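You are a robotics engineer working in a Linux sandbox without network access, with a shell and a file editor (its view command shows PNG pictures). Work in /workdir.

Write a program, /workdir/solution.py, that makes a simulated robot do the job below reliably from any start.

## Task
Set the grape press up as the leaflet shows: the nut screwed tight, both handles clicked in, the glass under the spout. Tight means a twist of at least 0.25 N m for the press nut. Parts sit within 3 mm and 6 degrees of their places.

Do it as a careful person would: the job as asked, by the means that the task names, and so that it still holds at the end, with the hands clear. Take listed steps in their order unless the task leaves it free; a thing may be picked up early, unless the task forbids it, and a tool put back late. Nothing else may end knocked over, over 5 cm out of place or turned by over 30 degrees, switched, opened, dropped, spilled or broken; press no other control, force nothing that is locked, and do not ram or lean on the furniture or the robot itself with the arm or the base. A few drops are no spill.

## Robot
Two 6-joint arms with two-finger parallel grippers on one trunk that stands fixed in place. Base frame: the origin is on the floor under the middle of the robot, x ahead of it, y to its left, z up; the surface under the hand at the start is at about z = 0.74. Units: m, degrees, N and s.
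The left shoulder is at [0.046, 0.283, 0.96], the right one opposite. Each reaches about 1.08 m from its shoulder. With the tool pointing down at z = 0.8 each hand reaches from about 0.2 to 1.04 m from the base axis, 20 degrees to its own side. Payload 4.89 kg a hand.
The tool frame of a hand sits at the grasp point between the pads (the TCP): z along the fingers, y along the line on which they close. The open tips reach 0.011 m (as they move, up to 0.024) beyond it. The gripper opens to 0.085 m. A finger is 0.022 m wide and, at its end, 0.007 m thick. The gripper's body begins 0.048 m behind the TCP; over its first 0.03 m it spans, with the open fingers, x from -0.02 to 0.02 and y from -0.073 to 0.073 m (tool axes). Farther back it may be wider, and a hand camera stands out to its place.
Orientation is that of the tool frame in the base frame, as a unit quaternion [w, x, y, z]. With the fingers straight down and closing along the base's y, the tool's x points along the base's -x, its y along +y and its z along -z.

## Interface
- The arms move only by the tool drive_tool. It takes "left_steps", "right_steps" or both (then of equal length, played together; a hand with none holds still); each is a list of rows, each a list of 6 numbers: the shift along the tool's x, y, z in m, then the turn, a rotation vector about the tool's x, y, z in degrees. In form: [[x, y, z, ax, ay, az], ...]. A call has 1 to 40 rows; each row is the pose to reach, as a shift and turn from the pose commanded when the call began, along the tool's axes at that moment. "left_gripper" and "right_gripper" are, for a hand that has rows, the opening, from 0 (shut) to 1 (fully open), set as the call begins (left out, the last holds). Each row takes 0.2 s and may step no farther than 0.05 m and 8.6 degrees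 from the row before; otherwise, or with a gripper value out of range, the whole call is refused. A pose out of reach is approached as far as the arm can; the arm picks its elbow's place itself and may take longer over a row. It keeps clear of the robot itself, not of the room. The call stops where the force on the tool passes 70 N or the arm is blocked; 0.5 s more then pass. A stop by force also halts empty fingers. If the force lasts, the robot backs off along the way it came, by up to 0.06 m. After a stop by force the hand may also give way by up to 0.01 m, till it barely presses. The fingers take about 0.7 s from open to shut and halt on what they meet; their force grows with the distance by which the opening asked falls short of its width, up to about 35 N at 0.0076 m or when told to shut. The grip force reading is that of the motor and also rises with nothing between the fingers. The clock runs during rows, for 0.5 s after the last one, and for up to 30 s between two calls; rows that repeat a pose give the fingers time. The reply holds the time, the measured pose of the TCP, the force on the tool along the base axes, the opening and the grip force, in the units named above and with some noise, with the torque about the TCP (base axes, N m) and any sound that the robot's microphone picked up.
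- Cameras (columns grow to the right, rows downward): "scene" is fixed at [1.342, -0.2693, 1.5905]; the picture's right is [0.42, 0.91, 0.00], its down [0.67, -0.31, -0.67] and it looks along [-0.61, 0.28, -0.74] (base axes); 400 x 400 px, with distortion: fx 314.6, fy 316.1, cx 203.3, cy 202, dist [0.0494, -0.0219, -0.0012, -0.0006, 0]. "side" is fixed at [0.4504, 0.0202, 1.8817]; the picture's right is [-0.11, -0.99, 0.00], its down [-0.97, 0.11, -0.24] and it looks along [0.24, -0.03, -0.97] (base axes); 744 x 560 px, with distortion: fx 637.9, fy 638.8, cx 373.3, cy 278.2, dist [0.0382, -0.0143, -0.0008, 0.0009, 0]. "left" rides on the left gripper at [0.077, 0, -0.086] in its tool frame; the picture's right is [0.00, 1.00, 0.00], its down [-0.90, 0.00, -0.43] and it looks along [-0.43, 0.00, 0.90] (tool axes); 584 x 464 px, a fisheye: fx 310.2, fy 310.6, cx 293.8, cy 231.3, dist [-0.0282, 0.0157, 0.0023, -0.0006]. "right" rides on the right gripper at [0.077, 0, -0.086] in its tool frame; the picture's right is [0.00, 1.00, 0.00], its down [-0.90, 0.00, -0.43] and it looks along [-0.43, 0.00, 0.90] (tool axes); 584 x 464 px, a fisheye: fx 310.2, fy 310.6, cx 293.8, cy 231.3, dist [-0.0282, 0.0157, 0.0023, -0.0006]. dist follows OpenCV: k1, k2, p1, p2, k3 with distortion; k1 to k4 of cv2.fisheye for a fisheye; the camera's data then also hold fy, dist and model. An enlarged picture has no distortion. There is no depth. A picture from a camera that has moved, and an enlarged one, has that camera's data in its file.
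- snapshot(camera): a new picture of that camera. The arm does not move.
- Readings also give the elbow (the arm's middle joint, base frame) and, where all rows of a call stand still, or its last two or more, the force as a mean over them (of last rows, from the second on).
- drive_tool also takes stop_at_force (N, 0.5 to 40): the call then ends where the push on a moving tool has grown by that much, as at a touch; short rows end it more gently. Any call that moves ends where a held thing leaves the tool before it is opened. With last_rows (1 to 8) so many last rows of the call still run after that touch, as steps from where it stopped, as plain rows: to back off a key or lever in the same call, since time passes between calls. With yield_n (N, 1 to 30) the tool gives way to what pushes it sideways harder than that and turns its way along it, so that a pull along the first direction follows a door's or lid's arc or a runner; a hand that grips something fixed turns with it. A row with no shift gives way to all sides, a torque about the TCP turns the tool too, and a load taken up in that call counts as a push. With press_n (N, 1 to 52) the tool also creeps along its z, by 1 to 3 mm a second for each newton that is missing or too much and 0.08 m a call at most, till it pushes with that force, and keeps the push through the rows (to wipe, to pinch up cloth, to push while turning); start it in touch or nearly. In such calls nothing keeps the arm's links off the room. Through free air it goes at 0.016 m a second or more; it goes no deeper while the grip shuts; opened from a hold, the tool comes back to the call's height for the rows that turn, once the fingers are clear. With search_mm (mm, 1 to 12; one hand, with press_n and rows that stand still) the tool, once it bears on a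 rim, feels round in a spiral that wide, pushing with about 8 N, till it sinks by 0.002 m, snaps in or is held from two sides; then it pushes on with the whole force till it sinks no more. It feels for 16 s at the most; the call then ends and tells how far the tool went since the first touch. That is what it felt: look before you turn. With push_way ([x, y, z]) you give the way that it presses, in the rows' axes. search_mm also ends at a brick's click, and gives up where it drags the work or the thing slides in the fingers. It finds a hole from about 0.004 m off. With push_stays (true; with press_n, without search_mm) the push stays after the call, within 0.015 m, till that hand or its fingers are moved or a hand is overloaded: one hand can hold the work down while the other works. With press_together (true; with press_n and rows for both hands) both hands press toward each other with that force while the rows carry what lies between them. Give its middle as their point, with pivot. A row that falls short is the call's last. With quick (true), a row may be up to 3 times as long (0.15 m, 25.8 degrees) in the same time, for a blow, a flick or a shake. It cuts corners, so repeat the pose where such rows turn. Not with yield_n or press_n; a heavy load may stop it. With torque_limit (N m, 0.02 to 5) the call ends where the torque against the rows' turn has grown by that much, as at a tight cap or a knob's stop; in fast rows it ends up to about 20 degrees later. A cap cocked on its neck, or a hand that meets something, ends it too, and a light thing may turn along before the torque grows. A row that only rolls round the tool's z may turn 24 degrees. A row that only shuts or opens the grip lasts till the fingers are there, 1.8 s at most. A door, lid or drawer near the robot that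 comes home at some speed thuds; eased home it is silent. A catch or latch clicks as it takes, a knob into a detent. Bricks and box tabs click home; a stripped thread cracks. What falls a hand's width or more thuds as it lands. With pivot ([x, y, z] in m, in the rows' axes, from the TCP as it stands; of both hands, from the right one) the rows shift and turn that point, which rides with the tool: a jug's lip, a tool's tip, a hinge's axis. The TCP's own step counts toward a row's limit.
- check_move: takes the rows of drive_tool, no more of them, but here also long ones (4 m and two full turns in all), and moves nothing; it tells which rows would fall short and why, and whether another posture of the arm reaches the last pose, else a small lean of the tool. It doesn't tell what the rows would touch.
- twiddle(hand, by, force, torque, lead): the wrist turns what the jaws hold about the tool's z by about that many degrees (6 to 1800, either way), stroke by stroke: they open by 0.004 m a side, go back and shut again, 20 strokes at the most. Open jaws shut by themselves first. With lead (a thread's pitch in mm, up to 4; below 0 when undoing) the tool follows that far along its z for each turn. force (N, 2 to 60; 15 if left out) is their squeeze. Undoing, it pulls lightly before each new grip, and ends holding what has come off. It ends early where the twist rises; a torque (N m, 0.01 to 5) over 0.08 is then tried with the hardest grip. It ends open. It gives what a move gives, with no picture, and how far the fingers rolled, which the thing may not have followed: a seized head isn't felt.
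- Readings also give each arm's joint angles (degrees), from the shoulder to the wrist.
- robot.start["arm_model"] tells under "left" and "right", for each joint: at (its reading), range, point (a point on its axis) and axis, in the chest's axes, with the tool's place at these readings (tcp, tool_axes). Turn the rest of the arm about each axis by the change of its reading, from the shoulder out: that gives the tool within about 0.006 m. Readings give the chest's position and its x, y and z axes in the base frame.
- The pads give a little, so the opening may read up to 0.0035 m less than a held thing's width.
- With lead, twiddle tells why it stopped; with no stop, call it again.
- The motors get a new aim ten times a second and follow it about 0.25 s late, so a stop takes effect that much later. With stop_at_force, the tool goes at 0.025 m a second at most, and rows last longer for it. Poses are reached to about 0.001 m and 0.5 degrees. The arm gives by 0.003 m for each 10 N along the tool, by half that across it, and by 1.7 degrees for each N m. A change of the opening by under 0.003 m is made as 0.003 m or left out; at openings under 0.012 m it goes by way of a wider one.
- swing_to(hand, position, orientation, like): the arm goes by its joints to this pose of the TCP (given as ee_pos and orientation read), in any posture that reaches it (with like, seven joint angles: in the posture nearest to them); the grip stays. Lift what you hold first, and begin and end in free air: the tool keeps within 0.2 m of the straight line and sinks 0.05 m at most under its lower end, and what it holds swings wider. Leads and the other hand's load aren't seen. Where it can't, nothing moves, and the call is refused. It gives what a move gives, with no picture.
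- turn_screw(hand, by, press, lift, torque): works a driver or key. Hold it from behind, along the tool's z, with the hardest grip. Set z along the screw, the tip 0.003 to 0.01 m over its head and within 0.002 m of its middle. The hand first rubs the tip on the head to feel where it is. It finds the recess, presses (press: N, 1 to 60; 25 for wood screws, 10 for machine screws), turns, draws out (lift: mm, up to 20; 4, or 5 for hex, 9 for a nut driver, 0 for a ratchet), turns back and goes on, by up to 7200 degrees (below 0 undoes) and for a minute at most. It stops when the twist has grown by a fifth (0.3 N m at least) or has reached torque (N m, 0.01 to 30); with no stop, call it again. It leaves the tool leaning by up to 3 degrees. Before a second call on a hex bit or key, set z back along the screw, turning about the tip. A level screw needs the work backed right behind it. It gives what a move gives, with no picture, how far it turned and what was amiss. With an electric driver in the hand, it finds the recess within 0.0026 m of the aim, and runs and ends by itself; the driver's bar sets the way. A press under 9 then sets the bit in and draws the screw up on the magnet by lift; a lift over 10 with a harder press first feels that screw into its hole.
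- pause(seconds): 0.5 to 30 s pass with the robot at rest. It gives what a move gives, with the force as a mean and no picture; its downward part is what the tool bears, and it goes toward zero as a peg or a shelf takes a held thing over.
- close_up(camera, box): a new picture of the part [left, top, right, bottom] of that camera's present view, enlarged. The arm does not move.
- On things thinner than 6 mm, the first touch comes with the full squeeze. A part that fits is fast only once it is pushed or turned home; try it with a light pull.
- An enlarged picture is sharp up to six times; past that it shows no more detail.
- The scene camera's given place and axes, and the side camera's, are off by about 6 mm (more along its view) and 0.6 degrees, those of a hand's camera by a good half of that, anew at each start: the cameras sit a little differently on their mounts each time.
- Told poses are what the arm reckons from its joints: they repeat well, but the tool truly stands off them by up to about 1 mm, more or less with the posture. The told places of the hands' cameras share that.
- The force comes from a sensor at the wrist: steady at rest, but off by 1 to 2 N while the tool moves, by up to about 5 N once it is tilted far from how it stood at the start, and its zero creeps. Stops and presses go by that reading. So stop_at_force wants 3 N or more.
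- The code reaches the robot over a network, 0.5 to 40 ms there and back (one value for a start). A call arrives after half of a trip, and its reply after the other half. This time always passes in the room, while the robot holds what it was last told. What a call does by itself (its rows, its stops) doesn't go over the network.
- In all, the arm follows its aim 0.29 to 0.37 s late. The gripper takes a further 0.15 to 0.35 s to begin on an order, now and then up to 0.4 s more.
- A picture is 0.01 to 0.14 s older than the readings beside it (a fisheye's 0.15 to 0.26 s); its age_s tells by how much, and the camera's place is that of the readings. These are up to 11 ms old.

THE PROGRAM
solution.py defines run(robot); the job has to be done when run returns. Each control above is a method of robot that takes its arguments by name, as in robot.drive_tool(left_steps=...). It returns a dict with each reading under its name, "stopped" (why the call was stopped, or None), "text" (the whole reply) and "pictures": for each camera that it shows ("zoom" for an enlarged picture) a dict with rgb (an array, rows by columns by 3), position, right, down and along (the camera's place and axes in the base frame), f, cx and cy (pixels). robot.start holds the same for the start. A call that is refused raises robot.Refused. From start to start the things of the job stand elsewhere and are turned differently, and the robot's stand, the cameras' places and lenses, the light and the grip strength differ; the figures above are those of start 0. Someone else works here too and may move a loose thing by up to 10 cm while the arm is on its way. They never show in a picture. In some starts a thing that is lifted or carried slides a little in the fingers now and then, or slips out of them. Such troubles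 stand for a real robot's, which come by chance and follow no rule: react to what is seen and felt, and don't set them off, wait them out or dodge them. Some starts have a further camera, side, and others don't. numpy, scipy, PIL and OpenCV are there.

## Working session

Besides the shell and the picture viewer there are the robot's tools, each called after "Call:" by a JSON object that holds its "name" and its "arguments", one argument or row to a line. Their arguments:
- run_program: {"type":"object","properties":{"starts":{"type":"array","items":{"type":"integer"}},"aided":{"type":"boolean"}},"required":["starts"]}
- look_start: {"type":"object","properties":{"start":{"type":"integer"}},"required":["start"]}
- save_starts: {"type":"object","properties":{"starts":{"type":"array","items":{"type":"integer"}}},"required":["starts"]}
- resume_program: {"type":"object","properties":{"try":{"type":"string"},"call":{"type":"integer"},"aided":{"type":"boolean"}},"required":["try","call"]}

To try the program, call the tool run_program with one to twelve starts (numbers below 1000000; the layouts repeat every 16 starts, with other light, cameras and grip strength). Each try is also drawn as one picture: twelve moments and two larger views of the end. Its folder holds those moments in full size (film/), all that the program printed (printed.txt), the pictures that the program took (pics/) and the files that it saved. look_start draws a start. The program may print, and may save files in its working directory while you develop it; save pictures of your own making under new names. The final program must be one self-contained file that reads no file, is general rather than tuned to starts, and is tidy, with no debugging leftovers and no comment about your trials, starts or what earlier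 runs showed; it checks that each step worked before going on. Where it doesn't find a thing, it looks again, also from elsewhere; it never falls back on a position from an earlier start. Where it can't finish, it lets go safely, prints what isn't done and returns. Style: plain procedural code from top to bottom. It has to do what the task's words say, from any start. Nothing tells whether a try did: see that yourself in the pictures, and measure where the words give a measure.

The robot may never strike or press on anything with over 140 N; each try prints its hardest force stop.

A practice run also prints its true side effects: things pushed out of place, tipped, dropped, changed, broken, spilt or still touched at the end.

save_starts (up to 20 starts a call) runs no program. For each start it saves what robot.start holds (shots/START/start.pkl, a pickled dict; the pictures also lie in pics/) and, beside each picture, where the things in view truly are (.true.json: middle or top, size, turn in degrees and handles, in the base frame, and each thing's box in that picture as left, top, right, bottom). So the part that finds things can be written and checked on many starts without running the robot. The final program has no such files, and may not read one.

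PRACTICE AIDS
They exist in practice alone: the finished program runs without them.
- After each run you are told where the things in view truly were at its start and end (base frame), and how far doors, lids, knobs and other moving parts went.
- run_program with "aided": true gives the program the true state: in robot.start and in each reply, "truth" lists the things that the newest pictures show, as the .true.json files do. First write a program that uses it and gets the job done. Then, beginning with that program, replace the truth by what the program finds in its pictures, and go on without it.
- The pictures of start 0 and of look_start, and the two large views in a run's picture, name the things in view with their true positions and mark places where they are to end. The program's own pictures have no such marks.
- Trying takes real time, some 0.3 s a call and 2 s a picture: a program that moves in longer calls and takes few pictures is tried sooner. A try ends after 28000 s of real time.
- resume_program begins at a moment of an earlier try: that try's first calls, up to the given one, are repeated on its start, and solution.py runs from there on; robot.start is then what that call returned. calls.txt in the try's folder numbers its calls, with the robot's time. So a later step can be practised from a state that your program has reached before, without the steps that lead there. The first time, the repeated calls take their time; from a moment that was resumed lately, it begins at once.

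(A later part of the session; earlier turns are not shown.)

```bash
cd /workdir && cat src/70_hold.py src/80_steps.py; echo ------; cat x_dev.py x_s1.py build.py pv.py dev.py rec.py off.py
```

```text
# ---------------------------------------------------------------- taking and placing parts

SPARE = 0.012
LIFT = 0.05


def raised(pose, height):
    return shift(z=height) @ pose


def merit(arm, poses, opening, things):
    """How well the hand fits at these poses: by its least room, its ease and its roll. None if it doesn't."""
    stances = [posture(arm, pose) for pose in poses]
    ease, free = min(stance.ease for stance in stances), 0.006
    skin = gripper(round(min(opening, FULLY_OPEN) / MM)).skin
    for pose in poses if ease > 0.05 else ():
        free = room(arm, pose, skin, things, free)
        if free < 0.0008:
            return None
    return -0.004 / free + 2 * min(ease, 0.6) - abs(stances[0].roll) / 300 if ease > 0.05 else None


def best_way(arm, pose, kind, grip, opening, offsets, things):
    """The merit and the pose of the best of the like ways in which a part at this pose can be held so."""
    ways = []
    for alike in kind.alike:
        tool = pose @ alike @ grip.pose
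        if tool[2, 2] < 0.1:
            poses = [tool, tool @ shift(z=-0.02), tool @ shift(z=-0.045)] + [shift(*offset) @ tool for offset in offsets]
            ways.append((merit(arm, poses, opening, things), pose @ alike))
    return max((way for way in ways if way[0] is not None), key=lambda way: way[0], default=(None, None))


def plan_grip(arm, part, seat):
    """The best grip with which this arm can both take the part and set it in its seat, or None."""
    job, plans = arm.job, []
    things = obstacles(arm, part)
    offsets = [job.press.pose[:3, :3] @ offset for offset in seat.way]
    for grip in sorted(part.kind.grips, key=lambda grip: grip.cost):
        if plans and max(plan.merit for plan in plans) > 0.5 - grip.cost:
            break
        placing, goal = best_way(arm, job.press.pose @ seat.pose, part.kind, grip, grip.width + 0.008, offsets, things)
        if placing is not None:
            taking, start = best_way(arm, part.pose, part.kind, grip, grip.width + SPARE, [LIFT * UP], things)
            if taking is not None:
                plans.append(Record(grip=grip, merit=(placing + taking) / 2 - grip.cost, turn=inverse(part.pose) @ start,
                                    goal=inverse(job.press.pose) @ goal))
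    return max(plans, key=lambda plan: plan.merit, default=None)


def feel(arm, goal, force, step=0.002):
    """Move straight toward goal until something is touched; returns whether it was."""
    return drive(arm, straight(arm.aim, goal, step, 3) + [goal], stop_at_force=force) is not None


def let_go(arm, opening):
    """Open the fingers and draw them back."""
    arm.held = None
    drive(arm, [arm.aim] * 3, opening)
    drive(arm, straight(arm.aim, arm.aim @ shift(z=-0.045), 0.015))


def take(arm, part, plan, views):
    """Close the fingers on the part and lift it."""
    job, grip = arm.job, plan.grip
    part.pose = part.pose @ plan.turn
    travel(arm, part.pose @ grip.pose @ shift(z=-0.045), grip.width + SPARE)
    last = screened(job, [look(arm, centre_of(part), part.model.radius + 0.01)], part)
    pose = fit_pose(views + last + last, part.model, part.pose, 0.002)
    borne = support(last, part.model, pose, slack=2.5)
    print("before taking", show(pose), round(borne, 2))
    if borne < 0.85 * part.kind.least:
        lose(part)
        raise RuntimeError(f"the {part.kind.name} has moved")
    part.pose = pose
    goal = pose @ grip.pose
    glide(arm, straight(arm.aim, goal @ shift(z=-0.03), 0.01))
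    if feel(arm, goal, 5, 0.004) and np.linalg.norm((arm.aim - goal)[:3, 3]) > 0.003:
        let_go(arm, grip.width + SPARE)
        raise RuntimeError(f"something is in the fingers' way at the {part.kind.name}")
    drive(arm, [arm.aim] * 4, 0)
    print("grip", arm.opening, reading(arm, "gripper_force"), reading(arm, "wrist_force"))
    if not -0.005 < arm.opening - grip.width < 0.003:
        let_go(arm, grip.width + SPARE)
        raise RuntimeError(f"the fingers missed the {part.kind.name}")
    arm.held, arm.grasp, part.seat = part, inverse(grip.pose), None
    glide(arm, straight(arm.aim, raised(arm.aim, LIFT), 0.01))


def check_hold(arm):
    """See whether the held part has slid in the fingers."""
    part = arm.held
    view = look(arm, centre_of(part), part.model.radius + 0.01)
    own = [changed(view, camera=arm.mount @ arm.correction, screens=hand_at(arm).screens)]
    grasp = fit_pose(own, part.model, arm.grasp, 0.001, (0.1, 0.3, 0.1, 0.3, 0.5, 1))
    slid = fit_pose(own, part.model, arm.grasp, 0.004, (4, 0.5, 4, 0.5, 8, 1.5))
    borne, other = support(own, part.model, grasp, slack=2.5), support(own, part.model, slid, slack=2.5)
    print("in hand", (difference(grasp, arm.grasp) * [1000, 1000, 1000, 57, 57, 57]).round(1), round(borne, 2), (difference(slid, arm.grasp) * [1000, 1000, 1000, 57, 57, 57]).round(1), round(other, 2))
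    arm.grasp = slid if other > borne + 0.12 else grasp
    part.pose = view.tool @ arm.grasp


def check_press(arm):
    """See where the press stands, with the camera as it is now."""
    job = arm.job
    views = screened(job, [look(arm, centre_of(job.press), 0.11)], job.press)
    pose = fit_pose(views, FINE_PRESS, job.press.pose, 0.003, (3, 3, 0.7, 0.15, 0.15, 1.5), 1200)
    borne = support(views, FINE_PRESS, pose, slack=2)
    print("press", (difference(pose, job.press.pose) * [1000, 1000, 1000, 57, 57, 57]).round(1), round(borne, 2))
    set_press(job, pose)


def seat_tool(arm, goal, offset=(0, 0, 0)):
    """The tool's pose with the held part at goal, shifted by offset; both in the press's frame."""
    return arm.job.press.pose @ shift(*offset) @ goal @ inverse(arm.grasp)


def bring(arm, seat, goal):
    """Carry the held part along the seat's way in, looking at it and the press at both ends of that way."""
    travel(arm, seat_tool(arm, goal, seat.way[0]))
    for offsets in (seat.way[1:], seat.way[-1:]):
        check_hold(arm)
        check_press(arm)
        stops = [arm.aim] + [seat_tool(arm, goal, offset) for offset in offsets]
        glide(arm, [pose for a, b in zip(stops, stops[1:]) for pose in straight(a, b, 0.012) + [b]])


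def height_over(arm, goal):
    return (inverse(arm.job.press.pose) @ arm.held.pose)[2, 3] - goal[2, 3]


def settle(arm, goal, slack):
    """Lower the held part into its seat; where it lands on a rim, feel for the way in."""
    for _ in range(3):
        gap = height_over(arm, goal)
        feel(arm, raised(arm.aim, -gap - slack), 4, 0.001)
        print("touch", round(height_over(arm, goal) * 1000, 1), reading(arm, "wrist_force"))
        if height_over(arm, goal) < slack:
            return
        down = (-UP @ arm.aim[:3, :3]).tolist()
        drive(arm, [arm.aim] * 2, press_n=8, search_mm=3, push_way=down)
        print("search", round(height_over(arm, goal) * 1000, 1))
        if height_over(arm, goal) < slack:
            return
    raise RuntimeError(f"the {arm.held.kind.name} doesn't go in")
# ---------------------------------------------------------------- the steps

def make_seat(kind, place, yaw, way, fit, slack=3):
    """Where a part belongs and the offsets by which it gets there, in the press's frame (mm)."""
    return Record(kind=kind, pose=frame(np.array(place) * MM, turn((0, 0, yaw))), way=np.array(way) * MM, fit=fit,
                  slack=slack * MM)


def lay(arm, seat, goal):
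    settle(arm, goal, seat.slack)


def twist(arm, angle, step, **options):
    """Turn the tool clockwise about the spindle; returns by how much it did, and why it stopped."""
    start, axis = arm.aim, arm.job.press.pose
    count = int(abs(angle) / step) + 1
    poses = [axis @ spin(z=-angle * (k + 1) / count) @ inverse(axis) @ start for k in range(count)]
    stopped = drive(arm, poses + poses[-1:], **options)
    return (heading(start[:3, 1]) - heading(arm.aim[:3, 1]) - angle + 180) % 360 - 180 + angle, stopped


def on_spindle(job, pose):
    """The upright pose on the spindle with this pose's height and heading."""
    return frame((*job.press.pose[:2, 3], pose[2, 3]), turn((0, 0, heading(pose[:3, 0]))))


def screw(arm, seat, goal):
    nut, job, grip = arm.held, arm.job, NUT_KIND.grips[0]
    settle(arm, goal, seat.slack)
    for k in range(14):
        nut.pose = on_spindle(job, nut.pose)
        arm.held = None
        drive(arm, [arm.aim] * 2, grip.width + 0.01)
        tools = [nut.pose @ alike @ grip.pose for alike in NUT_KIND.alike]
        tool = min(tools, key=lambda tool: abs(posture(arm, tool).roll + 75))
        clear = raised(arm.aim, 0.024)
        glide(arm, straight(arm.aim, clear, 0.012) + [clear] + sweep(arm, clear, raised(tool, 0.024)) + [raised(tool, 0.024)])
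        feel(arm, tool, 6, 0.004)
        zero = reading(arm, "torque")[2]
        drive(arm, [arm.aim] * 4, 0)
        arm.held, arm.grasp = nut, inverse(arm.aim) @ nut.pose
        print("regrip", arm.opening, posture(arm, arm.aim).roll, reading(arm, "wrist_force"), reading(arm, "torque"))
        for part in range(3):
            z = arm.aim[2, 3]
            turned, stopped = twist(arm, 60, 6, press_n=4, torque_limit=0.3)
            print("stroke", round(turned), round((arm.aim[2, 3] - z) * 1000, 1), round((nut.pose[2, 3] - TABLE_HEIGHT) * 1000, 1), reading(arm, "torque"), reading(arm, "wrist_force"), round(posture(arm, arm.aim).roll))
            if stopped:
                for _ in range(4):
                    if reading(arm, "torque")[2] - zero > 0.45:
                        break
                    turned, stopped = twist(arm, 10, 1, torque_limit=0.2)
                    print("fine", round(turned, 1), reading(arm, "torque"), reading(arm, "wrist_force"))
                return


def click(arm, seat, goal):
    settle(arm, goal, seat.slack)
    down = (-UP @ arm.aim[:3, :3]).tolist()
    for force in (12, 22, 32):
        drive(arm, [arm.aim] * 6, press_n=force, push_way=down)
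        print("push", force, round(height_over(arm, goal) * 1000, 1), reading(arm, "wrist_force"), reading(arm, "torque"))
        if "click" in arm.job.reply["text"]:
            break
    print(feel(arm, raised(arm.aim, 0.003), 5, 0.001), reading(arm, "wrist_force"), round(height_over(arm, goal) * 1000, 1))


def slide(arm, seat, goal):
    feel(arm, seat_tool(arm, goal, seat.way[-1] * (1, 1, 0) - 0.002 * UP), 3, 0.001)
    print("down", show(inverse(arm.job.press.pose) @ arm.held.pose))
    glide(arm, [raised(arm.aim, 0.0007)])
    feel(arm, shift(*(arm.job.press.pose[:3, :3] @ (-seat.way[-1][0] - 0.003, 0, 0))) @ arm.aim, 3, 0.001)
    print("slid", show(inverse(arm.job.press.pose) @ arm.held.pose), reading(arm, "wrist_force"))


def mounted(job, kind):
    return [inverse(job.press.pose) @ part.pose for part in job.parts if part.kind is kind and part.seat]


def mount(job, seat):
    part, arm, views = locate(job, seat.kind)
    plan = plan_grip(arm, part, seat)
    if plan is None:
        raise RuntimeError(f"there is no way to hold the {part.kind.name}")
    print("plan", round(plan.merit, 2), round(plan.grip.cost, 2), plan.grip.pose[:3].round(3).tolist())
    take(arm, part, plan, views)
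    bring(arm, seat, plan.goal)
    seat.fit(arm, seat, plan.goal)
    let_go(arm, plan.grip.width + 0.008)
    part.seat = seat
    examine(arm, part)
    print("MOUNTED", part.kind.name, show(inverse(job.press.pose) @ part.pose))


def fill(job, seat):
    for _ in range(4):
        try:
            return mount(job, seat)
        except RuntimeError as setback:
            print("SETBACK", setback)
            if any(arm.held for arm in job.arms):
                raise
    raise RuntimeError(f"the {seat.kind.name} isn't in place")


def make_job(robot):
    job = Record(robot=robot, reply=robot.start, press=Record(kind=PRESS_KIND, model=PRESS, pose=None))
    job.parts = [Record(kind=kind, model=kind.model, pose=None, seat=None, last_seen=None) for kind in PART_KINDS for _ in range(kind.count)]
    job.fixtures = [Record(kind=kind, model=kind.model, pose=None) for kind in (STAND_KIND, STAND_KIND, HOLDER_KIND)]
    job.things = [Record(kind=None, model=TABLE, pose=shift(z=TABLE_HEIGHT)), job.press, *job.parts, *job.fixtures]
    job.grate = job.parts[-1]
    job.arms = [make_arm(job, name) for name in ("left", "right")]
    return job


def get_bearings(job):
    for arm in job.arms:
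        park(arm)
    find_press(job.arms[0])
    surveys = []
    for arm in job.arms:
        surveys.append(survey(arm))
        park(arm)
    find_large(job, surveys[0] + surveys[1], LEAFLET_KIND)
    for arm, views in zip(job.arms, surveys):
        calibrate(arm)
        park(arm)
        for view in views:
            view.camera = view.camera @ arm.correction
    for kind in (LEAFLET_KIND, BOARD_KIND):
        find_large(job, surveys[0] + surveys[1], kind)
    find_parts(job, surveys[0] + surveys[1])


def assemble(job):
    if job.grate.pose is not None:
        fill(job, make_seat(GRATE_KIND, (92.5, 0, 78.3), 0, [(10, 0, 60), (0, 0, 23)], lay))
    for side in BOTH:
        fill(job, make_seat(HALF_KIND, (0, 0, 130), 90 - 90 * side, [(0, 14 * side, 110), (0, 14 * side, 30), (0, 0, 22)], lay, 6))
    _, y, z = np.mean(mounted(job, HALF_KIND), 0)[:3, 3] / MM
    for side in BOTH:
        fill(job, make_seat(BLOCK_KIND, (26.75 * side, y, z + 32), 90, [(0, 0, 80), (0, 0, 12)], lay))
    x = np.mean(mounted(job, BLOCK_KIND), 0)[0, 3] / MM
    for side in BOTH:
        fill(job, make_seat(BLOCK_KIND, (x, 26.75 * side, z + 44.5), 0, [(0, 0, 68), (0, 0, 12)], lay))
    fill(job, make_seat(PLATE_KIND, (0, 0, z + 53.5), 0, [(0, 0, 70), (0, 0, 48)], lay))
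    freeze(job, "plate")
    fill(job, make_seat(NUT_KIND, (0, 0, 213), 0, [(0, 0, 40), (0, 0, 18)], screw, 4))
    freeze(job, "nut")
    nut = mounted(job, NUT_KIND)[0]
    for side in BOTH:
        fill(job, make_seat(HANDLE_KIND, apply(nut, (0.048 * side, 0, 0.036)) / MM, 0, [(0, 0, 45), (0, 0, 19)], click, 9))
    fill(job, make_seat(GLASS_KIND, (133, 0, 14), 0, [(20, 0, 40), (12, 0, 4)], slide))
    for arm in job.arms:
        park(arm)
------
import pickle, base64, zlib, time, traceback
np.set_printoptions(suppress=True, linewidth=200)
def show(pose): return '%s yaw %.1f tilt %.1f' % (np.round(pose[:3, 3] * 1000, 1), heading(pose[:3, 0]), angle_between(pose[:3, 2], UP))
ALL_KINDS = {k.name: k for k in (PRESS_KIND, LEAFLET_KIND, BOARD_KIND) + SEARCH_ORDER}
DEV = Record(calls=0, pics=[], states={}, truth={})

say = print
LOG = open('log.txt', 'w')
def print(*a): say(*a, file=LOG, flush=True)

class Proxy:
    def __init__(self, robot):
        self.real = robot; self.start = robot.start; self.Refused = robot.Refused
    def __getattr__(self, name):
        def call(**k):
            r = getattr(self.real, name)(**k); DEV.calls += 1
            if name == 'close_up':
                for t in r.get('truth') or (): DEV.truth[t['name'], round(t['centre'][0], 2), round(t['centre'][1], 2)] = t
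                DEV.last_truth = r.get('truth')
            elif r.get('stopped') or [l for l in r['text'].split('\n') if not l.startswith(('left_', 'right_', 'chest', 'time', 'truth', 'stopped')) and 'joints allow' not in l]:
                print('   [%d %s: %s | %s]' % (DEV.calls, name, (r.get('stopped') or '').split('; the commanded')[0], [l for l in r['text'].split('\n') if not l.startswith(('left_', 'right_', 'chest', 'time', 'truth', 'stopped')) and 'joints allow' not in l]))
            return r
        return call

plain_look = look
def look(arm, *a):
    v = plain_look(arm, *a); job = arm.job
    DEV.pics.append(dict(call=DEV.calls, jpg=cv2.imencode('.png', v.rgb)[1], camera=v.camera, f=v.f, centre=v.centre, tool=v.tool, hand=arm.name, mount=arm.mount,
                         opening=arm.opening, truth=DEV.last_truth, held=arm.held.kind.name if arm.held else None, grasp=arm.grasp,
                         things=[(t.kind.name, t.pose) for t in job.things if t.kind and t.pose is not None]))
    note = ''
    if arm.held and DEV.last_truth:
        pose = v.tool @ arm.grasp; c = apply(pose, arm.held.model.middle)
        t = min(DEV.last_truth, key=lambda t: np.linalg.norm(c - t['centre']))
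        note = 'TRUE held off (tool axes) %s tilt %s (thought %.0f)' % (((t['centre'] - c) @ v.tool[:3, :3] * 1000).round(1), t['tilt'], angle_between(pose[:3, 2], UP))
    print('   (pic %d call %d t=%.0f)' % (len(DEV.pics) - 1, DEV.calls, job.reply['time']), note)
    return v

def freeze(job, label):
    idx = {t: i for i, t in enumerate(job.parts)}
    seat = lambda s: s and {**vars(s), 'kind': s.kind.name, 'fit': s.fit.__name__}
    st = dict(calls=DEV.calls, press=job.press.pose, parts=[{**vars(p), 'kind': None, 'model': None, 'seat': seat(p.seat)} for p in job.parts], fixtures=[t.pose for t in job.fixtures],
              large=[(t.kind.name, t.pose) for t in job.things if t.kind in (LEAFLET_KIND, BOARD_KIND)],
              arms=[{**vars(a), 'job': None, 'held': idx.get(a.held)} for a in job.arms],
              more={k: v for k, v in vars(job).items() if isinstance(v, (int, float, str, np.ndarray))})
    DEV.states[label] = st; print('== STATE', label, 'call', DEV.calls, 't', job.reply['time'])
    pickle.dump(DEV.states, open('states.pkl', 'wb'))

def thaw(robot, st):
    global make_arm
    keep = make_arm; make_arm = lambda job, name: Record(name=name)
    job = make_job(robot); make_arm = keep
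    DEV.calls = st['calls']; job.press.pose = st['press']; vars(job).update(st['more'])
    for p, d in zip(job.parts, st['parts']):
        s = d['seat']; vars(p).update({**d, 'kind': p.kind, 'model': p.model, 'seat': s and Record(**{**s, 'kind': ALL_KINDS[s['kind']], 'fit': globals()[s['fit']]})})
    for t, pose in zip(job.fixtures, st['fixtures']): t.pose = pose
    job.things += [Record(kind=ALL_KINDS[n], model=ALL_KINDS[n].model, pose=p) for n, p in st['large']]
    for a, d in zip(job.arms, st['arms']):
        vars(a).update({**d, 'job': job, 'held': None if d['held'] is None else job.parts[d['held']]})
    return job

def run(robot):
    robot = Proxy(robot)
    try:
        job = thaw(robot, pickle.loads(zlib.decompress(base64.b64decode(STATE)))) if STATE else make_job(robot)
        script(job)
    except Exception:
        print(traceback.format_exc()); say(traceback.format_exc()[-120:]); freeze(job, 'crash')
    finally:
        pickle.dump(DEV.pics, open('pics.pkl', 'wb'))
def script(job):
    get_bearings(job)
    freeze(job, 'bearings')
    assemble(job)
"""build.py [tail files] [run_dir:label]"""
import sys,glob,pickle,zlib,base64
s=''.join(open(f).read().rstrip('\n')+'\n\n\n' for f in sorted(glob.glob('/workdir/src/*.py')))
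state=None
for f in sys.argv[1:]:
    if ':' in f:
        d,l=f.split(':');st=pickle.load(open(f'/workdir/runs/{d}/states.pkl','rb'))[l];print('resume at call',st['calls'])
        state=base64.b64encode(zlib.compress(pickle.dumps(st))).decode()
    else: s+=open(f).read().rstrip('\n')+'\n\n\n'
if len(sys.argv)>1: s+='STATE = %r\n'%state
open('/workdir/solution.py','w').write(s.rstrip('\n')+'\n')
"""pv.py run pic... : pictures of a run with the program's belief (just after the picture) drawn in"""
from dev import *
np.set_printoptions(suppress=True,linewidth=200)
KINDS={k.name:k for k in (PRESS_KIND, LEAFLET_KIND, BOARD_KIND) + SEARCH_ORDER}
def pics(run): return pickle.load(open(f'/workdir/runs/{run}/pics.pkl','rb'))
def view(p):
    v=make_view(dict(rgb=cv2.imdecode(p['jpg'],1),right=p['camera'][:3,0],down=p['camera'][:3,1],along=p['camera'][:3,2],position=p['camera'][:3,3],f=p['f'],cx=p['centre'][0],cy=p['centre'][1]))
    v.tool=p['tool'];v.screens=apply(v.tool,gripper(round(p['opening']/MM)).screens);v.p=p
    return v
if __name__=='__main__':
    P=pics(sys.argv[1]);ims=[]
    args=[a for a in sys.argv[2:] if a[0]!='+'];raw='+raw' in sys.argv
    for i in map(int,args):
        v=view(P[i]);things=P[min(i+1,len(P)-1) if '+next' in sys.argv else i]['things']
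        ims.append(overlay(v,[] if raw else [(FINE_PRESS if n=='press' else KINDS[n].model,pose) for n,pose in things if n not in('parts board',)],label=str(i),count=500))
    n=len(ims);mont(ims,'v/a.png',2 if n<=4 else 3 if n<=9 else 4,1 if n<=4 else 0.7 if n<=9 else 0.5)
import glob,pickle,sys,time
for f in sorted(glob.glob('/workdir/src/*.py')): exec(compile(open(f).read(),f,'exec'))
from mont import mont
def overlay(view,items,flip=True,label='',count=900,scale=1):
    im=cv2.cvtColor(np.clip(view.rgb,0,255).astype(np.uint8),cv2.COLOR_RGB2BGR)
    if scale!=1: im=cv2.resize(im,None,fx=scale,fy=scale,interpolation=cv2.INTER_CUBIC if scale>1 else cv2.INTER_AREA)
    cols=[(0,255,0),(255,0,0),(255,0,255),(255,255,0),(0,0,255),(0,255,255)]
    for k,(m,pose) in enumerate(items):
        try: pts,d=edge_points(view,m,pose,count)
        except Exception as e: continue
        for u in (project(view,apply(pose,pts))+0.5)*scale-0.5:
            x,y=int(round(u[0])),int(round(u[1])); im[y:y+1,x:x+1]=cols[k%6]
            if scale>=1: im[y:y+2,x:x+2]=cols[k%6]
    if flip: im=im[::-1,::-1].copy()
    cv2.putText(im,label,(5,20),0,0.6,(0,255,0),2)
    return im
def show(pose): return '%s yaw %.2f tilt %.2f'%(np.round(pose[:3,3]*1000,1),heading(pose[:3,0]),angle_between(pose[:3,2],UP))
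from dev import *
np.set_printoptions(suppress=True,linewidth=200)
def load(s,cal=None,names=None):
    P=pickle.load(open(glob.glob(f'/workdir/runs/0[01][09]_start{s}/pics.pkl')[0],'rb'));V=[]
    for p in P:
        if names and p['name'] not in names: continue
        v=make_view(p);v.name=p['name'];v.hand=p['hand'];v.truth=p['truth'];v.mount=p['mount']
        v.tool=frame(p['tool'][:3,3],v.camera[:3,:3]@v.mount[:3,:3].T);v.camera=v.tool@v.mount
        if cal: v.camera=v.camera@cal[s,v.hand][0]
        v.screens=apply(v.tool,gripper(85).screens);V.append(v)
    return V
def true_press(v):
    t=[t for t in v.truth if t['name']=='grape press'][0]
    return frame([*t['centre'][:2],0.74],turn((0,0,t['yaw'])))@shift(-0.035)
K=[1e3,1e3,1e3,57.3,57.3,57.3]
import sys,pickle,time,glob
for f in sorted(glob.glob('/workdir/src/*.py')): exec(compile(open(f).read(),f,'exec'))
exec(open('/workdir/x_dev.py').read().replace("open('log.txt', 'w')","sys.stdout"))
def state(run,label): return thaw(Record(start=None),pickle.load(open(f'/workdir/runs/{run}/states.pkl','rb'))[label])
```

```bash
cd /workdir && ls runs && ls runs/016_start0 runs/016_start0/film && cat runs/016_start0/log.txt | cut -c1-260 | head -330
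```

```text
002_start0
003_start0
004_start0
005_start0
006_start0
007_start0
008_start0
008_start6
009_start0
009_start1
009_start2
009_start3
009_start4
009_start5
009_start6
009_start7
010_start10
010_start11
010_start12
010_start13
010_start14
010_start15
010_start8
010_start9
011_start0
011_start1
011_start2
011_start6
012_start0
013_start0
014_start0
015_start0
016_start0
016_start1
016_start2
016_start3
runs/016_start0:
calls.txt
film
film.png
log.txt
pics
pics.pkl
printed.txt
solution.py
states.pkl

runs/016_start0/film:
00_0s.png
01_39s.png
02_89s.png
03_153s.png
04_219s.png
05_304s.png
06_428s.png
07_598s.png
08_836s.png
09_977s.png
10_1152s.png
11_1295s.png
   (pic 0 call 4 t=10) 
   (pic 1 call 6 t=13) 
   (pic 2 call 8 t=15) 
   (pic 3 call 10 t=17) 
   (pic 4 call 12 t=19) 
   (pic 5 call 14 t=22) 
   (pic 6 call 16 t=24) 
   (pic 7 call 19 t=29) 
   (pic 8 call 21 t=31) 
   (pic 9 call 23 t=33) 
   (pic 10 call 25 t=35) 
   (pic 11 call 27 t=37) 
   (pic 12 call 29 t=39) 
   (pic 13 call 32 t=49) 
   (pic 14 call 34 t=53) 
   (pic 15 call 36 t=56) 
   (pic 16 call 38 t=59) 
   (pic 17 call 40 t=62) 
   (pic 18 call 42 t=67) 
   (pic 19 call 44 t=72) 
   (pic 20 call 46 t=76) 
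calibration left [0.63 0.68 0.64 0.61 0.67 0.67 0.68]
   (pic 21 call 49 t=85) 
   (pic 22 call 51 t=89) 
   (pic 23 call 53 t=92) 
   (pic 24 call 55 t=95) 
   (pic 25 call 57 t=98) 
   (pic 26 call 59 t=101) 
   (pic 27 call 61 t=106) 
   (pic 28 call 63 t=112) 
calibration right [0.61 0.66 0.59 0.63 0.59 0.67 0.63]
found half round board [ 605.9 -234.1  746.7] yaw -40.3 tilt 9.2 0.76
found half round board [643.6 260.2 751.7] yaw 95.9 tilt 13.3 0.75
found thrust plate [638.1 380.1 750.9] yaw -0.4 tilt 16.9 0.68
found nut [ 858.1 -390.5  751.4] yaw 7.2 tilt 0.8 0.7
found stand [875.3 307.9 751.4] yaw -0.4 tilt 0.0 0.77
found stand [805.1 357.7 751.4] yaw -0.9 tilt 0.0 0.75
found notched block [ 761.5 -248.9  761. ] yaw 66.1 tilt 0.9 0.81
found notched block [818.5 331.7 761.6] yaw 7.3 tilt 7.0 0.8
found notched block [ 910.  -161.7  758.5] yaw 131.7 tilt 2.6 0.79
found notched block [440.2 454.7 749.6] yaw -1.1 tilt 16.1 0.77
found grate's holder [ 780.9 -352.2  750.8] yaw 90.3 tilt 0.0 0.7
found handle [880.  230.7 760.4] yaw -37.6 tilt 89.6 0.81
found handle [920.3 284.  754.2] yaw -84.9 tilt 84.0 0.6
found glass [ 630.1 -375.6  749.2] yaw 5.4 tilt 25.0 0.58
== STATE bearings call 64 t 116.3
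   (pic 29 call 66 t=142) 
   (pic 30 call 68 t=148) 
examined grate [ 780.3 -352.2  752.5] yaw 88.8 tilt 0.7 [0.56 0.56]
plan 0.34 0.0 [[1.0, -0.0, 0.0, 0.0], [-0.0, -1.0, 0.0, 0.0], [0.0, -0.0, -1.0, 0.048]]
   (pic 31 call 71 t=156) 
before taking [ 780.  -351.9  752.2] yaw 89.8 tilt 0.7 0.5
grip 0.0179 34.5 [ 0.1 -0.4  1.1]
   (pic 32 call 77 t=170) TRUE held off (tool axes) [0.7 0.4 1.1] tilt 1 (thought 0)
in hand [-0.2  0.2 -0.1 -0.1  0.2  0.5] 0.72 [-2.2 -0.   2.1  0.3 -2.7  0.5] 0.81
   (pic 33 call 78 t=170) TRUE held off (tool axes) [0.9 0.3 1.2] tilt 1 (thought 0)
press [ 0.3  0.2 -0.   0.  -0.   0.2] 0.65
   (pic 34 call 80 t=172) TRUE held off (tool axes) [0.6 0.5 0.2] tilt 1 (thought 0)
in hand [-0.1  0.1 -0.  -0.1 -0.1 -0.1] 0.68 [-2.1 -0.1  2.3  0.2 -2.8 -0.1] 0.79
   (pic 35 call 81 t=172) TRUE held off (tool axes) [0.6 0.4 0.2] tilt 1 (thought 0)
press [-0.   0.   0.   0.  -0.  -0.1] 0.55
   [83 drive_tool: stopped in row 27 (right hand): the force on the tool changed by as much as was asked | []]
touch 0.2 [-0.1  0.   0.7]
   (pic 36 call 87 t=184) 
   (pic 37 call 89 t=191) 
examined grate [608.7  -8.  819.5] yaw 177.1 tilt 2.4 [0.59 0.45]
MOUNTED grate [92.9  0.2 79.4] yaw 0.0 tilt 2.4
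   (pic 38 call 91 t=194) 
   (pic 39 call 93 t=198) 
examined half round board [ 605.6 -233.9  746.7] yaw -40.6 tilt 11.2 [0.74 0.8 ]
plan -2.01 1.85 [[0.966, -0.0, -0.259, 0.025], [0.0, -1.0, 0.0, 0.027], [-0.259, -0.0, -0.966, 0.041]]
   (pic 40 call 95 t=204) 
before taking [ 605.4 -233.8  746.6] yaw -40.5 tilt 10.9 0.84
grip 0.0179 35.1 [-0.4  0.6  0.4]
   (pic 41 call 101 t=219) TRUE held off (tool axes) [-0.1  0.4  0.7] tilt 1 (thought 0)
in hand [-0.   0.4 -0.   0.1 -0.3 -0.2] 0.72 [-2.   0.1  2.4  0.1 -2.5  0.4] 0.75
   (pic 42 call 102 t=219) TRUE held off (tool axes) [-0.  -0.   0.8] tilt 1 (thought 0)
press [-0.6 -0.1 -0.1  0.  -0.  -0.1] 0.74
   (pic 43 call 104 t=222) TRUE held off (tool axes) [ 0.3 -0.7  0.6] tilt 1 (thought 0)
in hand [-0.  -0.   0.   0.1 -0.2 -0.3] 0.78 [-0.6 -0.   1.   0.1 -1.4  0. ] 0.77
   (pic 44 call 105 t=222) TRUE held off (tool axes) [ 0.4 -0.7  0.7] tilt 1 (thought 0)
press [ 0.5  0.1 -0.  -0.  -0.   0. ] 0.74
   [107 drive_tool: stopped in row 25 (right hand): the force on the tool changed by as much as was asked | []]
touch 0.7 [-0.1 -0.1  0.7]
   (pic 45 call 111 t=236) 
   (pic 46 call 113 t=240) 
examined half round board [701.1 -13.3 869.2] yaw 176.8 tilt 1.5 [0.79 0.75]
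MOUNTED half round board [  0.2   0.8 129.2] yaw -0.2 tilt 1.5
   (pic 47 call 116 t=247) 
   (pic 48 call 118 t=251) 
examined half round board [643.7 260.9 752.6] yaw 95.9 tilt 13.7 [0.74 0.65]
plan -1.95 1.85 [[-0.966, 0.0, 0.259, -0.025], [0.0, 1.0, 0.0, 0.027], [-0.259, 0.0, -0.966, 0.041]]
   (pic 49 call 121 t=259) 
before taking [643.3 260.9 752.9] yaw 95.5 tilt 14.1 0.82
grip 0.0179 34.8 [ 0.2 -1.2  0.7]
   (pic 50 call 127 t=271) TRUE held off (tool axes) [-0.6  0.4  0.2] tilt 1 (thought 0)
in hand [-0.   0.2  0.   0.1  0.4  0.6] 0.82 [-0.5  0.2  1.  -0.1  0.3  0.6] 0.82
   (pic 51 call 128 t=271) TRUE held off (tool axes) [-0.2  0.2  0.1] tilt 1 (thought 0)
press [-0.3 -0.4  0.2 -0.1  0.  -0.3] 0.75
   (pic 52 call 130 t=274) TRUE held off (tool axes) [ 0.2 -0.1  0.9] tilt 1 (thought 0)
in hand [ 0.   0.1  0.  -0.   0.1 -0. ] 0.82 [-0.4  0.1  0.8 -0.2 -0.1 -0. ] 0.83
   (pic 53 call 131 t=274) TRUE held off (tool axes) [ 0.2 -0.2  0.9] tilt 1 (thought 0)
press [ 0.1 -0.   0.1 -0.   0.   0.1] 0.75
   [133 drive_tool: stopped in row 26 (left hand): the force on the tool changed by as much as was asked | []]
touch 0.8 [ 0.  -0.2  0.2]
   (pic 54 call 137 t=288) 
   (pic 55 call 139 t=292) 
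examined half round board [700.8 -12.7 870.2] yaw -2.4 tilt 0.8 [0.75 0.76]
MOUNTED half round board [  0.4   0.1 129.9] yaw -179.2 tilt 1.0
   (pic 56 call 142 t=300) 
   (pic 57 call 144 t=304) 
examined notched block [ 761.2 -249.1  761.3] yaw 66.0 tilt 0.5 [0.85 0.77]
plan -2.36 2.5 [[1.0, -0.0, 0.0, 0.03], [-0.0, -1.0, 0.0, 0.0], [0.0, -0.0, -1.0, 0.024]]
   (pic 58 call 146 t=307) 
before taking [ 761.2 -249.   761.2] yaw -114.0 tilt 1.1 0.9
grip 0.0179 34.7 [ 0.3 -1.1  0. ]
   (pic 59 call 152 t=320) TRUE held off (tool axes) [0.2 0.3 0.6] tilt 1 (thought 0)
in hand [-0.   0.  -0.  -0.1 -0.2 -0.1] 0.75 [-0.4  0.1 -0.2 -0.2  0.3 -0. ] 0.8
   (pic 60 call 153 t=320) TRUE held off (tool axes) [0.2 0.3 0.6] tilt 1 (thought 0)
press [-0.2  0.3 -0.2  0.1  0.   0.1] 0.67
   (pic 61 call 155 t=322) TRUE held off (tool axes) [-0.3 -0.2 -0.2] tilt 1 (thought 0)
in hand [ 0.  0.  0. -0.  0. -0.] 0.74 [-0.9  0.1  0.4 -0.1  0.3  0.1] 0.83
   (pic 62 call 156 t=322) TRUE held off (tool axes) [-0.3 -0.2 -0.2] tilt 1 (thought 0)
press [ 0.1 -0.1 -0.   0.1 -0.  -0. ] 0.71
   [158 drive_tool: stopped in row 14 (right hand): the force on the tool changed by as much as was asked | []]
touch 0.8 [-0.1 -0.4  0. ]
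   (pic 63 call 162 t=333) 
   (pic 64 call 164 t=337) 
examined notched block [674.8 -11.7 902.2] yaw -92.9 tilt 0.3 [0.87 0.74]
MOUNTED notched block [ 26.3   0.4 162.1] yaw 90.2 tilt 0.3
   (pic 65 call 166 t=341) 
   (pic 66 call 168 t=344) 
examined notched block [ 908.3 -163.1  760.9] yaw 131.0 tilt 1.0 [0.83 0.81]
plan -2.39 2.5 [[1.0, -0.0, 0.0, 0.03], [-0.0, -1.0, 0.0, 0.0], [0.0, -0.0, -1.0, 0.024]]
   (pic 67 call 170 t=349) 
before taking [ 908.4 -163.3  761. ] yaw 130.9 tilt 0.7 0.93
grip 0.0179 35.0 [-0.4 -0.1  0.3]
   (pic 68 call 176 t=362) TRUE held off (tool axes) [1.1 0.  1.2] tilt 2 (thought 0)
in hand [-0.1 -0.  -0.   0.   0.4  0.1] 0.7 [-0.4 -0.2 -0.3  0.1 -0.3  0.3] 0.72
   (pic 69 call 177 t=362) TRUE held off (tool axes) [1.2 0.  1.2] tilt 2 (thought 0)
press [-0.2  0.4  0.1  0.1  0.   0.1] 0.71
   (pic 70 call 179 t=365) TRUE held off (tool axes) [ 0.9 -0.1  1. ] tilt 1 (thought 0)
in hand [-0.  -0.   0.   0.   0.1 -0. ] 0.68 [ 0.3  0.1  1.4  0.   1.7 -0.2] 0.8
   (pic 71 call 180 t=365) TRUE held off (tool axes) [ 0.6 -0.2 -0.4] tilt 1 (thought 2)
press [ 0.   0.1 -0.2  0.1 -0.   0. ] 0.73
   [182 drive_tool: stopped in row 15 (right hand): the force on the tool changed by as much as was asked | []]
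touch 1.0 [-0.7  0.3  0.5]
   (pic 72 call 186 t=376) 
   (pic 73 call 188 t=381) 
examined notched block [727.9 -15.1 902.6] yaw -93.1 tilt 1.0 [0.86 0.71]
MOUNTED notched block [-27.    1.  162.6] yaw 89.9 tilt 0.8
   (pic 74 call 191 t=389) 
   (pic 75 call 193 t=393) 
examined notched block [818.9 333.9 760.5] yaw 7.6 tilt 0.5 [0.97 0.77]
plan -2.92 2.5 [[-1.0, 0.0, 0.0, 0.03], [0.0, 1.0, 0.0, 0.0], [0.0, 0.0, -1.0, 0.024]]
   (pic 76 call 195 t=398) 
before taking [818.8 333.7 760.6] yaw 7.6 tilt 0.5 0.97
grip 0.0179 35.3 [-0.1 -1.   0.6]
   (pic 77 call 201 t=411) TRUE held off (tool axes) [ 0.1 -0.2 -1. ] tilt 0 (thought 0)
in hand [-0.   0.2 -0.   0.  -0.3  0. ] 0.87 [-0.2  0.1  1.1  0.  -2.1 -0.3] 0.89
   (pic 78 call 202 t=411) TRUE held off (tool axes) [ 0.2 -0.4 -1. ] tilt 0 (thought 0)
press [ 0.3 -0.5  0.1 -0.1 -0.  -0.3] 0.73
   (pic 79 call 204 t=413) TRUE held off (tool axes) [ 0.4 -0.4 -0.2] tilt 0 (thought 0)
in hand [-0.  -0.   0.  -0.  -0.3 -0.2] 0.86 [-0.2 -0.2  1.3 -0.  -1.9 -0.1] 0.92
   (pic 80 call 205 t=413) TRUE held off (tool axes) [ 0.4 -0.3 -0.2] tilt 0 (thought 1)
press [ 0.1 -0.1  0.3 -0.1  0.   0.1] 0.76
   [207 drive_tool: stopped in row 16 (left hand): the force on the tool changed by as much as was asked | []]
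touch 0.1 [ 0.2 -1.7  0.9]
   (pic 81 call 211 t=423) 
   (pic 82 call 213 t=428) 
examined notched block [700.5 -40.1 913.7] yaw -3.7 tilt 3.2 [0.89 0.56]
MOUNTED notched block [ -0.7  27.4 173.3] yaw 179.6 tilt 3.1
   (pic 83 call 215 t=433) 
   (pic 84 call 217 t=438) 
examined notched block [439.2 456.7 753.9] yaw -0.2 tilt 9.5 [0.36 0.43]
   (pic 85 call 219 t=440) 
   (pic 86 call 221 t=442) 
   (pic 87 call 223 t=444) 
   (pic 88 call 225 t=446) 
   (pic 89 call 227 t=451) 
   (pic 90 call 229 t=453) 
   (pic 91 call 231 t=455) 
   (pic 92 call 233 t=457) 
   (pic 93 call 235 t=459) 
   (pic 94 call 237 t=461) 
   (pic 95 call 240 t=466) 
   (pic 96 call 242 t=468) 
   (pic 97 call 244 t=471) 
   (pic 98 call 246 t=473) 
   (pic 99 call 248 t=475) 
   (pic 100 call 250 t=477) 
found notched block [440.1 449.9 765. ] yaw 0.7 tilt 14.4 0.8
   (pic 101 call 253 t=488) 
   (pic 102 call 255 t=492) 
examined notched block [437.3 454.2 765.7] yaw 0.8 tilt 2.9 [0.36 0.18]
   (pic 103 call 257 t=495) 
   (pic 104 call 259 t=497) 
   (pic 105 call 261 t=499) 
   (pic 106 call 263 t=501) 
found notched block [625.5 292.  756.8] yaw 83.1 tilt 71.4 0.5
   (pic 107 call 265 t=506) 
   (pic 108 call 267 t=510) 
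examined notched block [625.2 294.1 750. ] yaw 89.8 tilt 32.1 [0.48 0.24]
SETBACK no loose notched block is to be seen
   (pic 109 call 269 t=513) 
   (pic 110 call 271 t=515) 
   (pic 111 call 273 t=517) 
   (pic 112 call 275 t=519) 
found notched block [365.9 379.1 752.7] yaw 90.1 tilt 19.3 0.82
   (pic 113 call 277 t=523) 
   (pic 114 call 279 t=527) 
examined notched block [364.5 374.7 753.5] yaw 88.2 tilt 39.9 [0.21 0.03]
   (pic 115 call 281 t=531) 
   (pic 116 call 283 t=533) 
   (pic 117 call 285 t=535) 
   (pic 118 call 287 t=537) 
found notched block [475.7 144.4 751.9] yaw -1.0 tilt 17.7 0.57
   (pic 119 call 289 t=543) 
   (pic 120 call 291 t=546) 
examined notched block [476.4 143.7 756.2] yaw -0.1 tilt 14.8 [0.45 0.25]
   (pic 121 call 293 t=549) 
   (pic 122 call 295 t=551) 
   (pic 123 call 297 t=554) 
   (pic 124 call 299 t=555) 
found notched block [322.9 236.5 756. ] yaw 89.6 tilt 85.0 0.52
   (pic 125 call 301 t=559) 
   (pic 126 call 303 t=564) 
examined notched block [321.3 235.8 757.9] yaw 92.2 tilt 70.6 [0.41 0.1 ]
SETBACK no loose notched block is to be seen
   (pic 127 call 305 t=568) 
   (pic 128 call 307 t=571) 
found notched block [358.2   7.9 747.2] yaw 89.8 tilt 1.0 0.67
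   (pic 129 call 309 t=575) 
   (pic 130 call 311 t=579) 
examined notched block [359.5   6.  747. ] yaw 89.8 tilt 73.6 [0.59 0.41]
SETBACK there is no way to hold the notched block
   (pic 131 call 313 t=581) 
   (pic 132 call 315 t=585) 
examined notched block [359.5   4.8 747.4] yaw 89.7 tilt 16.2 [0.25 0.65]
   (pic 133 call 317 t=588) 
   (pic 134 call 319 t=590) 
   (pic 135 call 321 t=592) 
   (pic 136 call 323 t=594) 
   (pic 137 call 325 t=598) 
   (pic 138 call 327 t=600) 
   (pic 139 call 329 t=602) 
   (pic 140 call 331 t=604) 
   (pic 141 call 333 t=606) 
   (pic 142 call 335 t=608) 
   (pic 143 call 338 t=614) 
   (pic 144 call 340 t=616) 
   (pic 145 call 342 t=618) 
   (pic 146 call 344 t=620) 
   (pic 147 call 346 t=622) 
   (pic 148 call 348 t=624) 
found notched block [823.5 384.6 761.6] yaw -0.1 tilt 4.2 0.81
   (pic 149 call 351 t=637) 
   (pic 150 call 353 t=641) 
examined notched block [823.4 385.5 761.3] yaw 0.1 tilt 1.4 [0.89 0.76]
plan -2.51 2.5 [[-1.0, 0.0, 0.0, 0.03], [0.0, 1.0, 0.0, 0.0], [0.0, 0.0, -1.0, 0.024]]
   (pic 151 call 355 t=646) 
before taking [823.3 385.8 761.5] yaw -0.0 tilt 1.5 0.91
grip 0.0179 34.3 [-0.1 -1.2  0.8]
   (pic 152 call 361 t=657) TRUE held off (tool axes) [0.9 0.1 0.8] tilt 2 (thought 0)
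in hand [ 0.1  0.3  0.   0.  -0.3  0.1] 0.83 [ 0.   0.2  2.7  0.  -2.3 -0.3] 0.91
   (pic 153 call 362 t=657) TRUE held off (tool axes) [ 0.9 -0.3  0.8] tilt 2 (thought 0)
press [-0.1 -0.2 -0.1 -0.1  0.  -0. ] 0.74
   (pic 154 call 364 t=660) TRUE held off (tool axes) [0.6 0.1 1.1] tilt 2 (thought 0)
in hand [ 0.  0.  0.  0. -0. -0.] 0.79 [-0.1 -0.1  2.5  0.  -1.8 -0.3] 0.89
   (pic 155 call 365 t=660) TRUE held off (tool axes) [0.6 0.1 1. ] tilt 2 (thought 0)
press [-0.1 -0.1 -0.2 -0.1  0.   0. ] 0.67
   [367 drive_tool: stopped in row 15 (left hand): the force on the tool changed by as much as was asked | []]
touch 2.2 [-0.1 -0.5  0.9]
   (pic 156 call 371 t=669) 
   (pic 157 call 373 t=673) 
examined notched block [703.5  13.8 915.3] yaw -3.0 tilt 2.3 [0.83 0.7 ]
MOUNTED notched block [ -0.7 -26.4 175.2] yaw -179.7 tilt 2.4
   (pic 158 call 375 t=677) 
   (pic 159 call 377 t=680) 
examined thrust plate [637.6 380.7 752.1] yaw 2.5 tilt 16.8 [0.63 0.66]
plan 0.52 0.0 [[-1.0, 0.0, 0.0, 0.0], [0.0, 1.0, 0.0, 0.0], [0.0, 0.0, -1.0, 0.033]]
   (pic 160 call 379 t=683) 
before taking [637.8 380.7 752.2] yaw 2.2 tilt 16.7 0.69
grip 0.032 34.3 [-1.  -2.1  0. ]
   (pic 161 call 385 t=696) TRUE held off (tool axes) [0.3 0.7 0.9] tilt 0 (thought 0)
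in hand [ 0.1  0.2  0.1 -0.  -0.7  0.1] 0.63 [ 0.1  0.2  0.5 -0.1 -0.2  0.1] 0.68
   (pic 162 call 386 t=696) TRUE held off (tool axes) [0.1 0.5 0.8] tilt 0 (thought 1)
press [-0.1 -0.3  0.2  0.   0.  -0.1] 0.74
   (pic 163 call 388 t=698) TRUE held off (tool axes) [ 0.8 -0.2  0.6] tilt 1 (thought 0)
in hand [ 0.   0.   0.  -0.  -0.1  0. ] 0.62 [ 0.   0.   0.4 -0.1  0.5 -0. ] 0.66
   (pic 164 call 389 t=698) TRUE held off (tool axes) [ 0.8 -0.2  0.5] tilt 1 (thought 0)
press [ 0.1 -0.2 -0.1 -0.   0.   0.1] 0.75
   [392 drive_tool: stopped in row 11 (left hand): the force on the tool changed by as much as was asked | []]
touch 1.2 [-0.3 -1.3 -1.3]
   (pic 165 call 396 t=716) 
   (pic 166 call 398 t=722) 
examined thrust plate [701.3 -13.7 924.3] yaw -26.6 tilt 0.1 [0.61 0.67]
MOUNTED thrust plate [  0.1   0.7 184.1] yaw 156.6 tilt 0.3
== STATE plate call 398 t 721.5
   (pic 167 call 402 t=733) 
   (pic 168 call 404 t=737) 
examined nut [ 857.1 -390.   752.9] yaw 7.1 tilt 0.6 [0.8  0.72]
plan 0.47 0.0 [[1.0, -0.0, 0.0, 0.0], [-0.0, -1.0, 0.0, 0.0], [0.0, -0.0, -1.0, 0.03]]
   (pic 169 call 406 t=741) 
before taking [ 857.2 -390.1  752.8] yaw -172.9 tilt 0.5 0.82
grip 0.0304 34.6 [-0.3  0.8  0.7]
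   (pic 170 call 412 t=754) TRUE held off (tool axes) [ 0.  -0.1  0.9] tilt 1 (thought 0)
in hand [ 0.2 -0.   0.1 -0.1 -0.3 -0. ] 0.78 [ 0.4  0.   0.2 -0.2  0.  -0. ] 0.81
   (pic 171 call 413 t=754) TRUE held off (tool axes) [-0.2 -0.   0.8] tilt 1 (thought 0)
press [-0.   0.6  0.1  0.1 -0.1  0.2] 0.74
   (pic 172 call 415 t=756) TRUE held off (tool axes) [ 0.  -0.2  0.8] tilt 1 (thought 0)
in hand [ 0.1  0.   0.1 -0.   0.1 -0. ] 0.78 [ 0.3  0.1  0.1 -0.1  0.3 -0. ] 0.79
   (pic 173 call 416 t=756) TRUE held off (tool axes) [-0.1 -0.2  0.7] tilt 1 (thought 0)
press [-0.3  0.2  0.1  0.  -0.   0. ] 0.73
   [418 drive_tool: stopped in row 19 (right hand): the force on the tool changed by as much as was asked | []]
touch 1.3 [-0.2  0.3 -2.4]
regrip 0.0304 -154.83493799265918 [-1.   0.4  0.2] [-0.02 -0.07  0.  ]
stroke 60 -0.3 214.4 [-0.14  0.06  0.05] [1.7 3.6 3.6] -95
stroke 60 -0.3 214.1 [ 0.14 -0.03  0.07] [1.7 2.7 3.8] -35
stroke 60 -0.3 213.8 [ 0.15 -0.03  0.05] [1.4 3.1 3.2] 25
regrip 0.0304 -155.33223859488058 [0.6 3.  0.2] [-0.05  0.01  0.02]
stroke 60 -0.2 213.6 [-0.03  0.07  0.06] [1.7 3.6 4. ] -95
stroke 60 -0.3 213.3 [-0.08  0.13  0.06] [1.6 4.1 3. ] -35
stroke 60 -0.2 213.1 [ 0.22 -0.05  0.06] [2.5 5.5 2.7] 25
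regrip 0.0304 -155.02976907401427 [0.  2.8 0.6] [-0.02 -0.05  0.02]
stroke 60 -0.3 212.8 [-0.03  0.11  0.07] [2.2 3.9 3.2] -95
stroke 60 0.0 212.8 [0.03 0.05 0.06] [1.9 3.3 3.7] -35
stroke 60 -0.3 212.5 [ 0.2  -0.08  0.07] [0.7 2.8 3.1] 25
regrip 0.0304 -155.0758612844146 [ 0.1 -0.7  0.2] [0.03 0.   0.05]
stroke 60 -0.0 212.5 [-0.12  0.02  0.06] [1.6 2.8 3.1] -95
```

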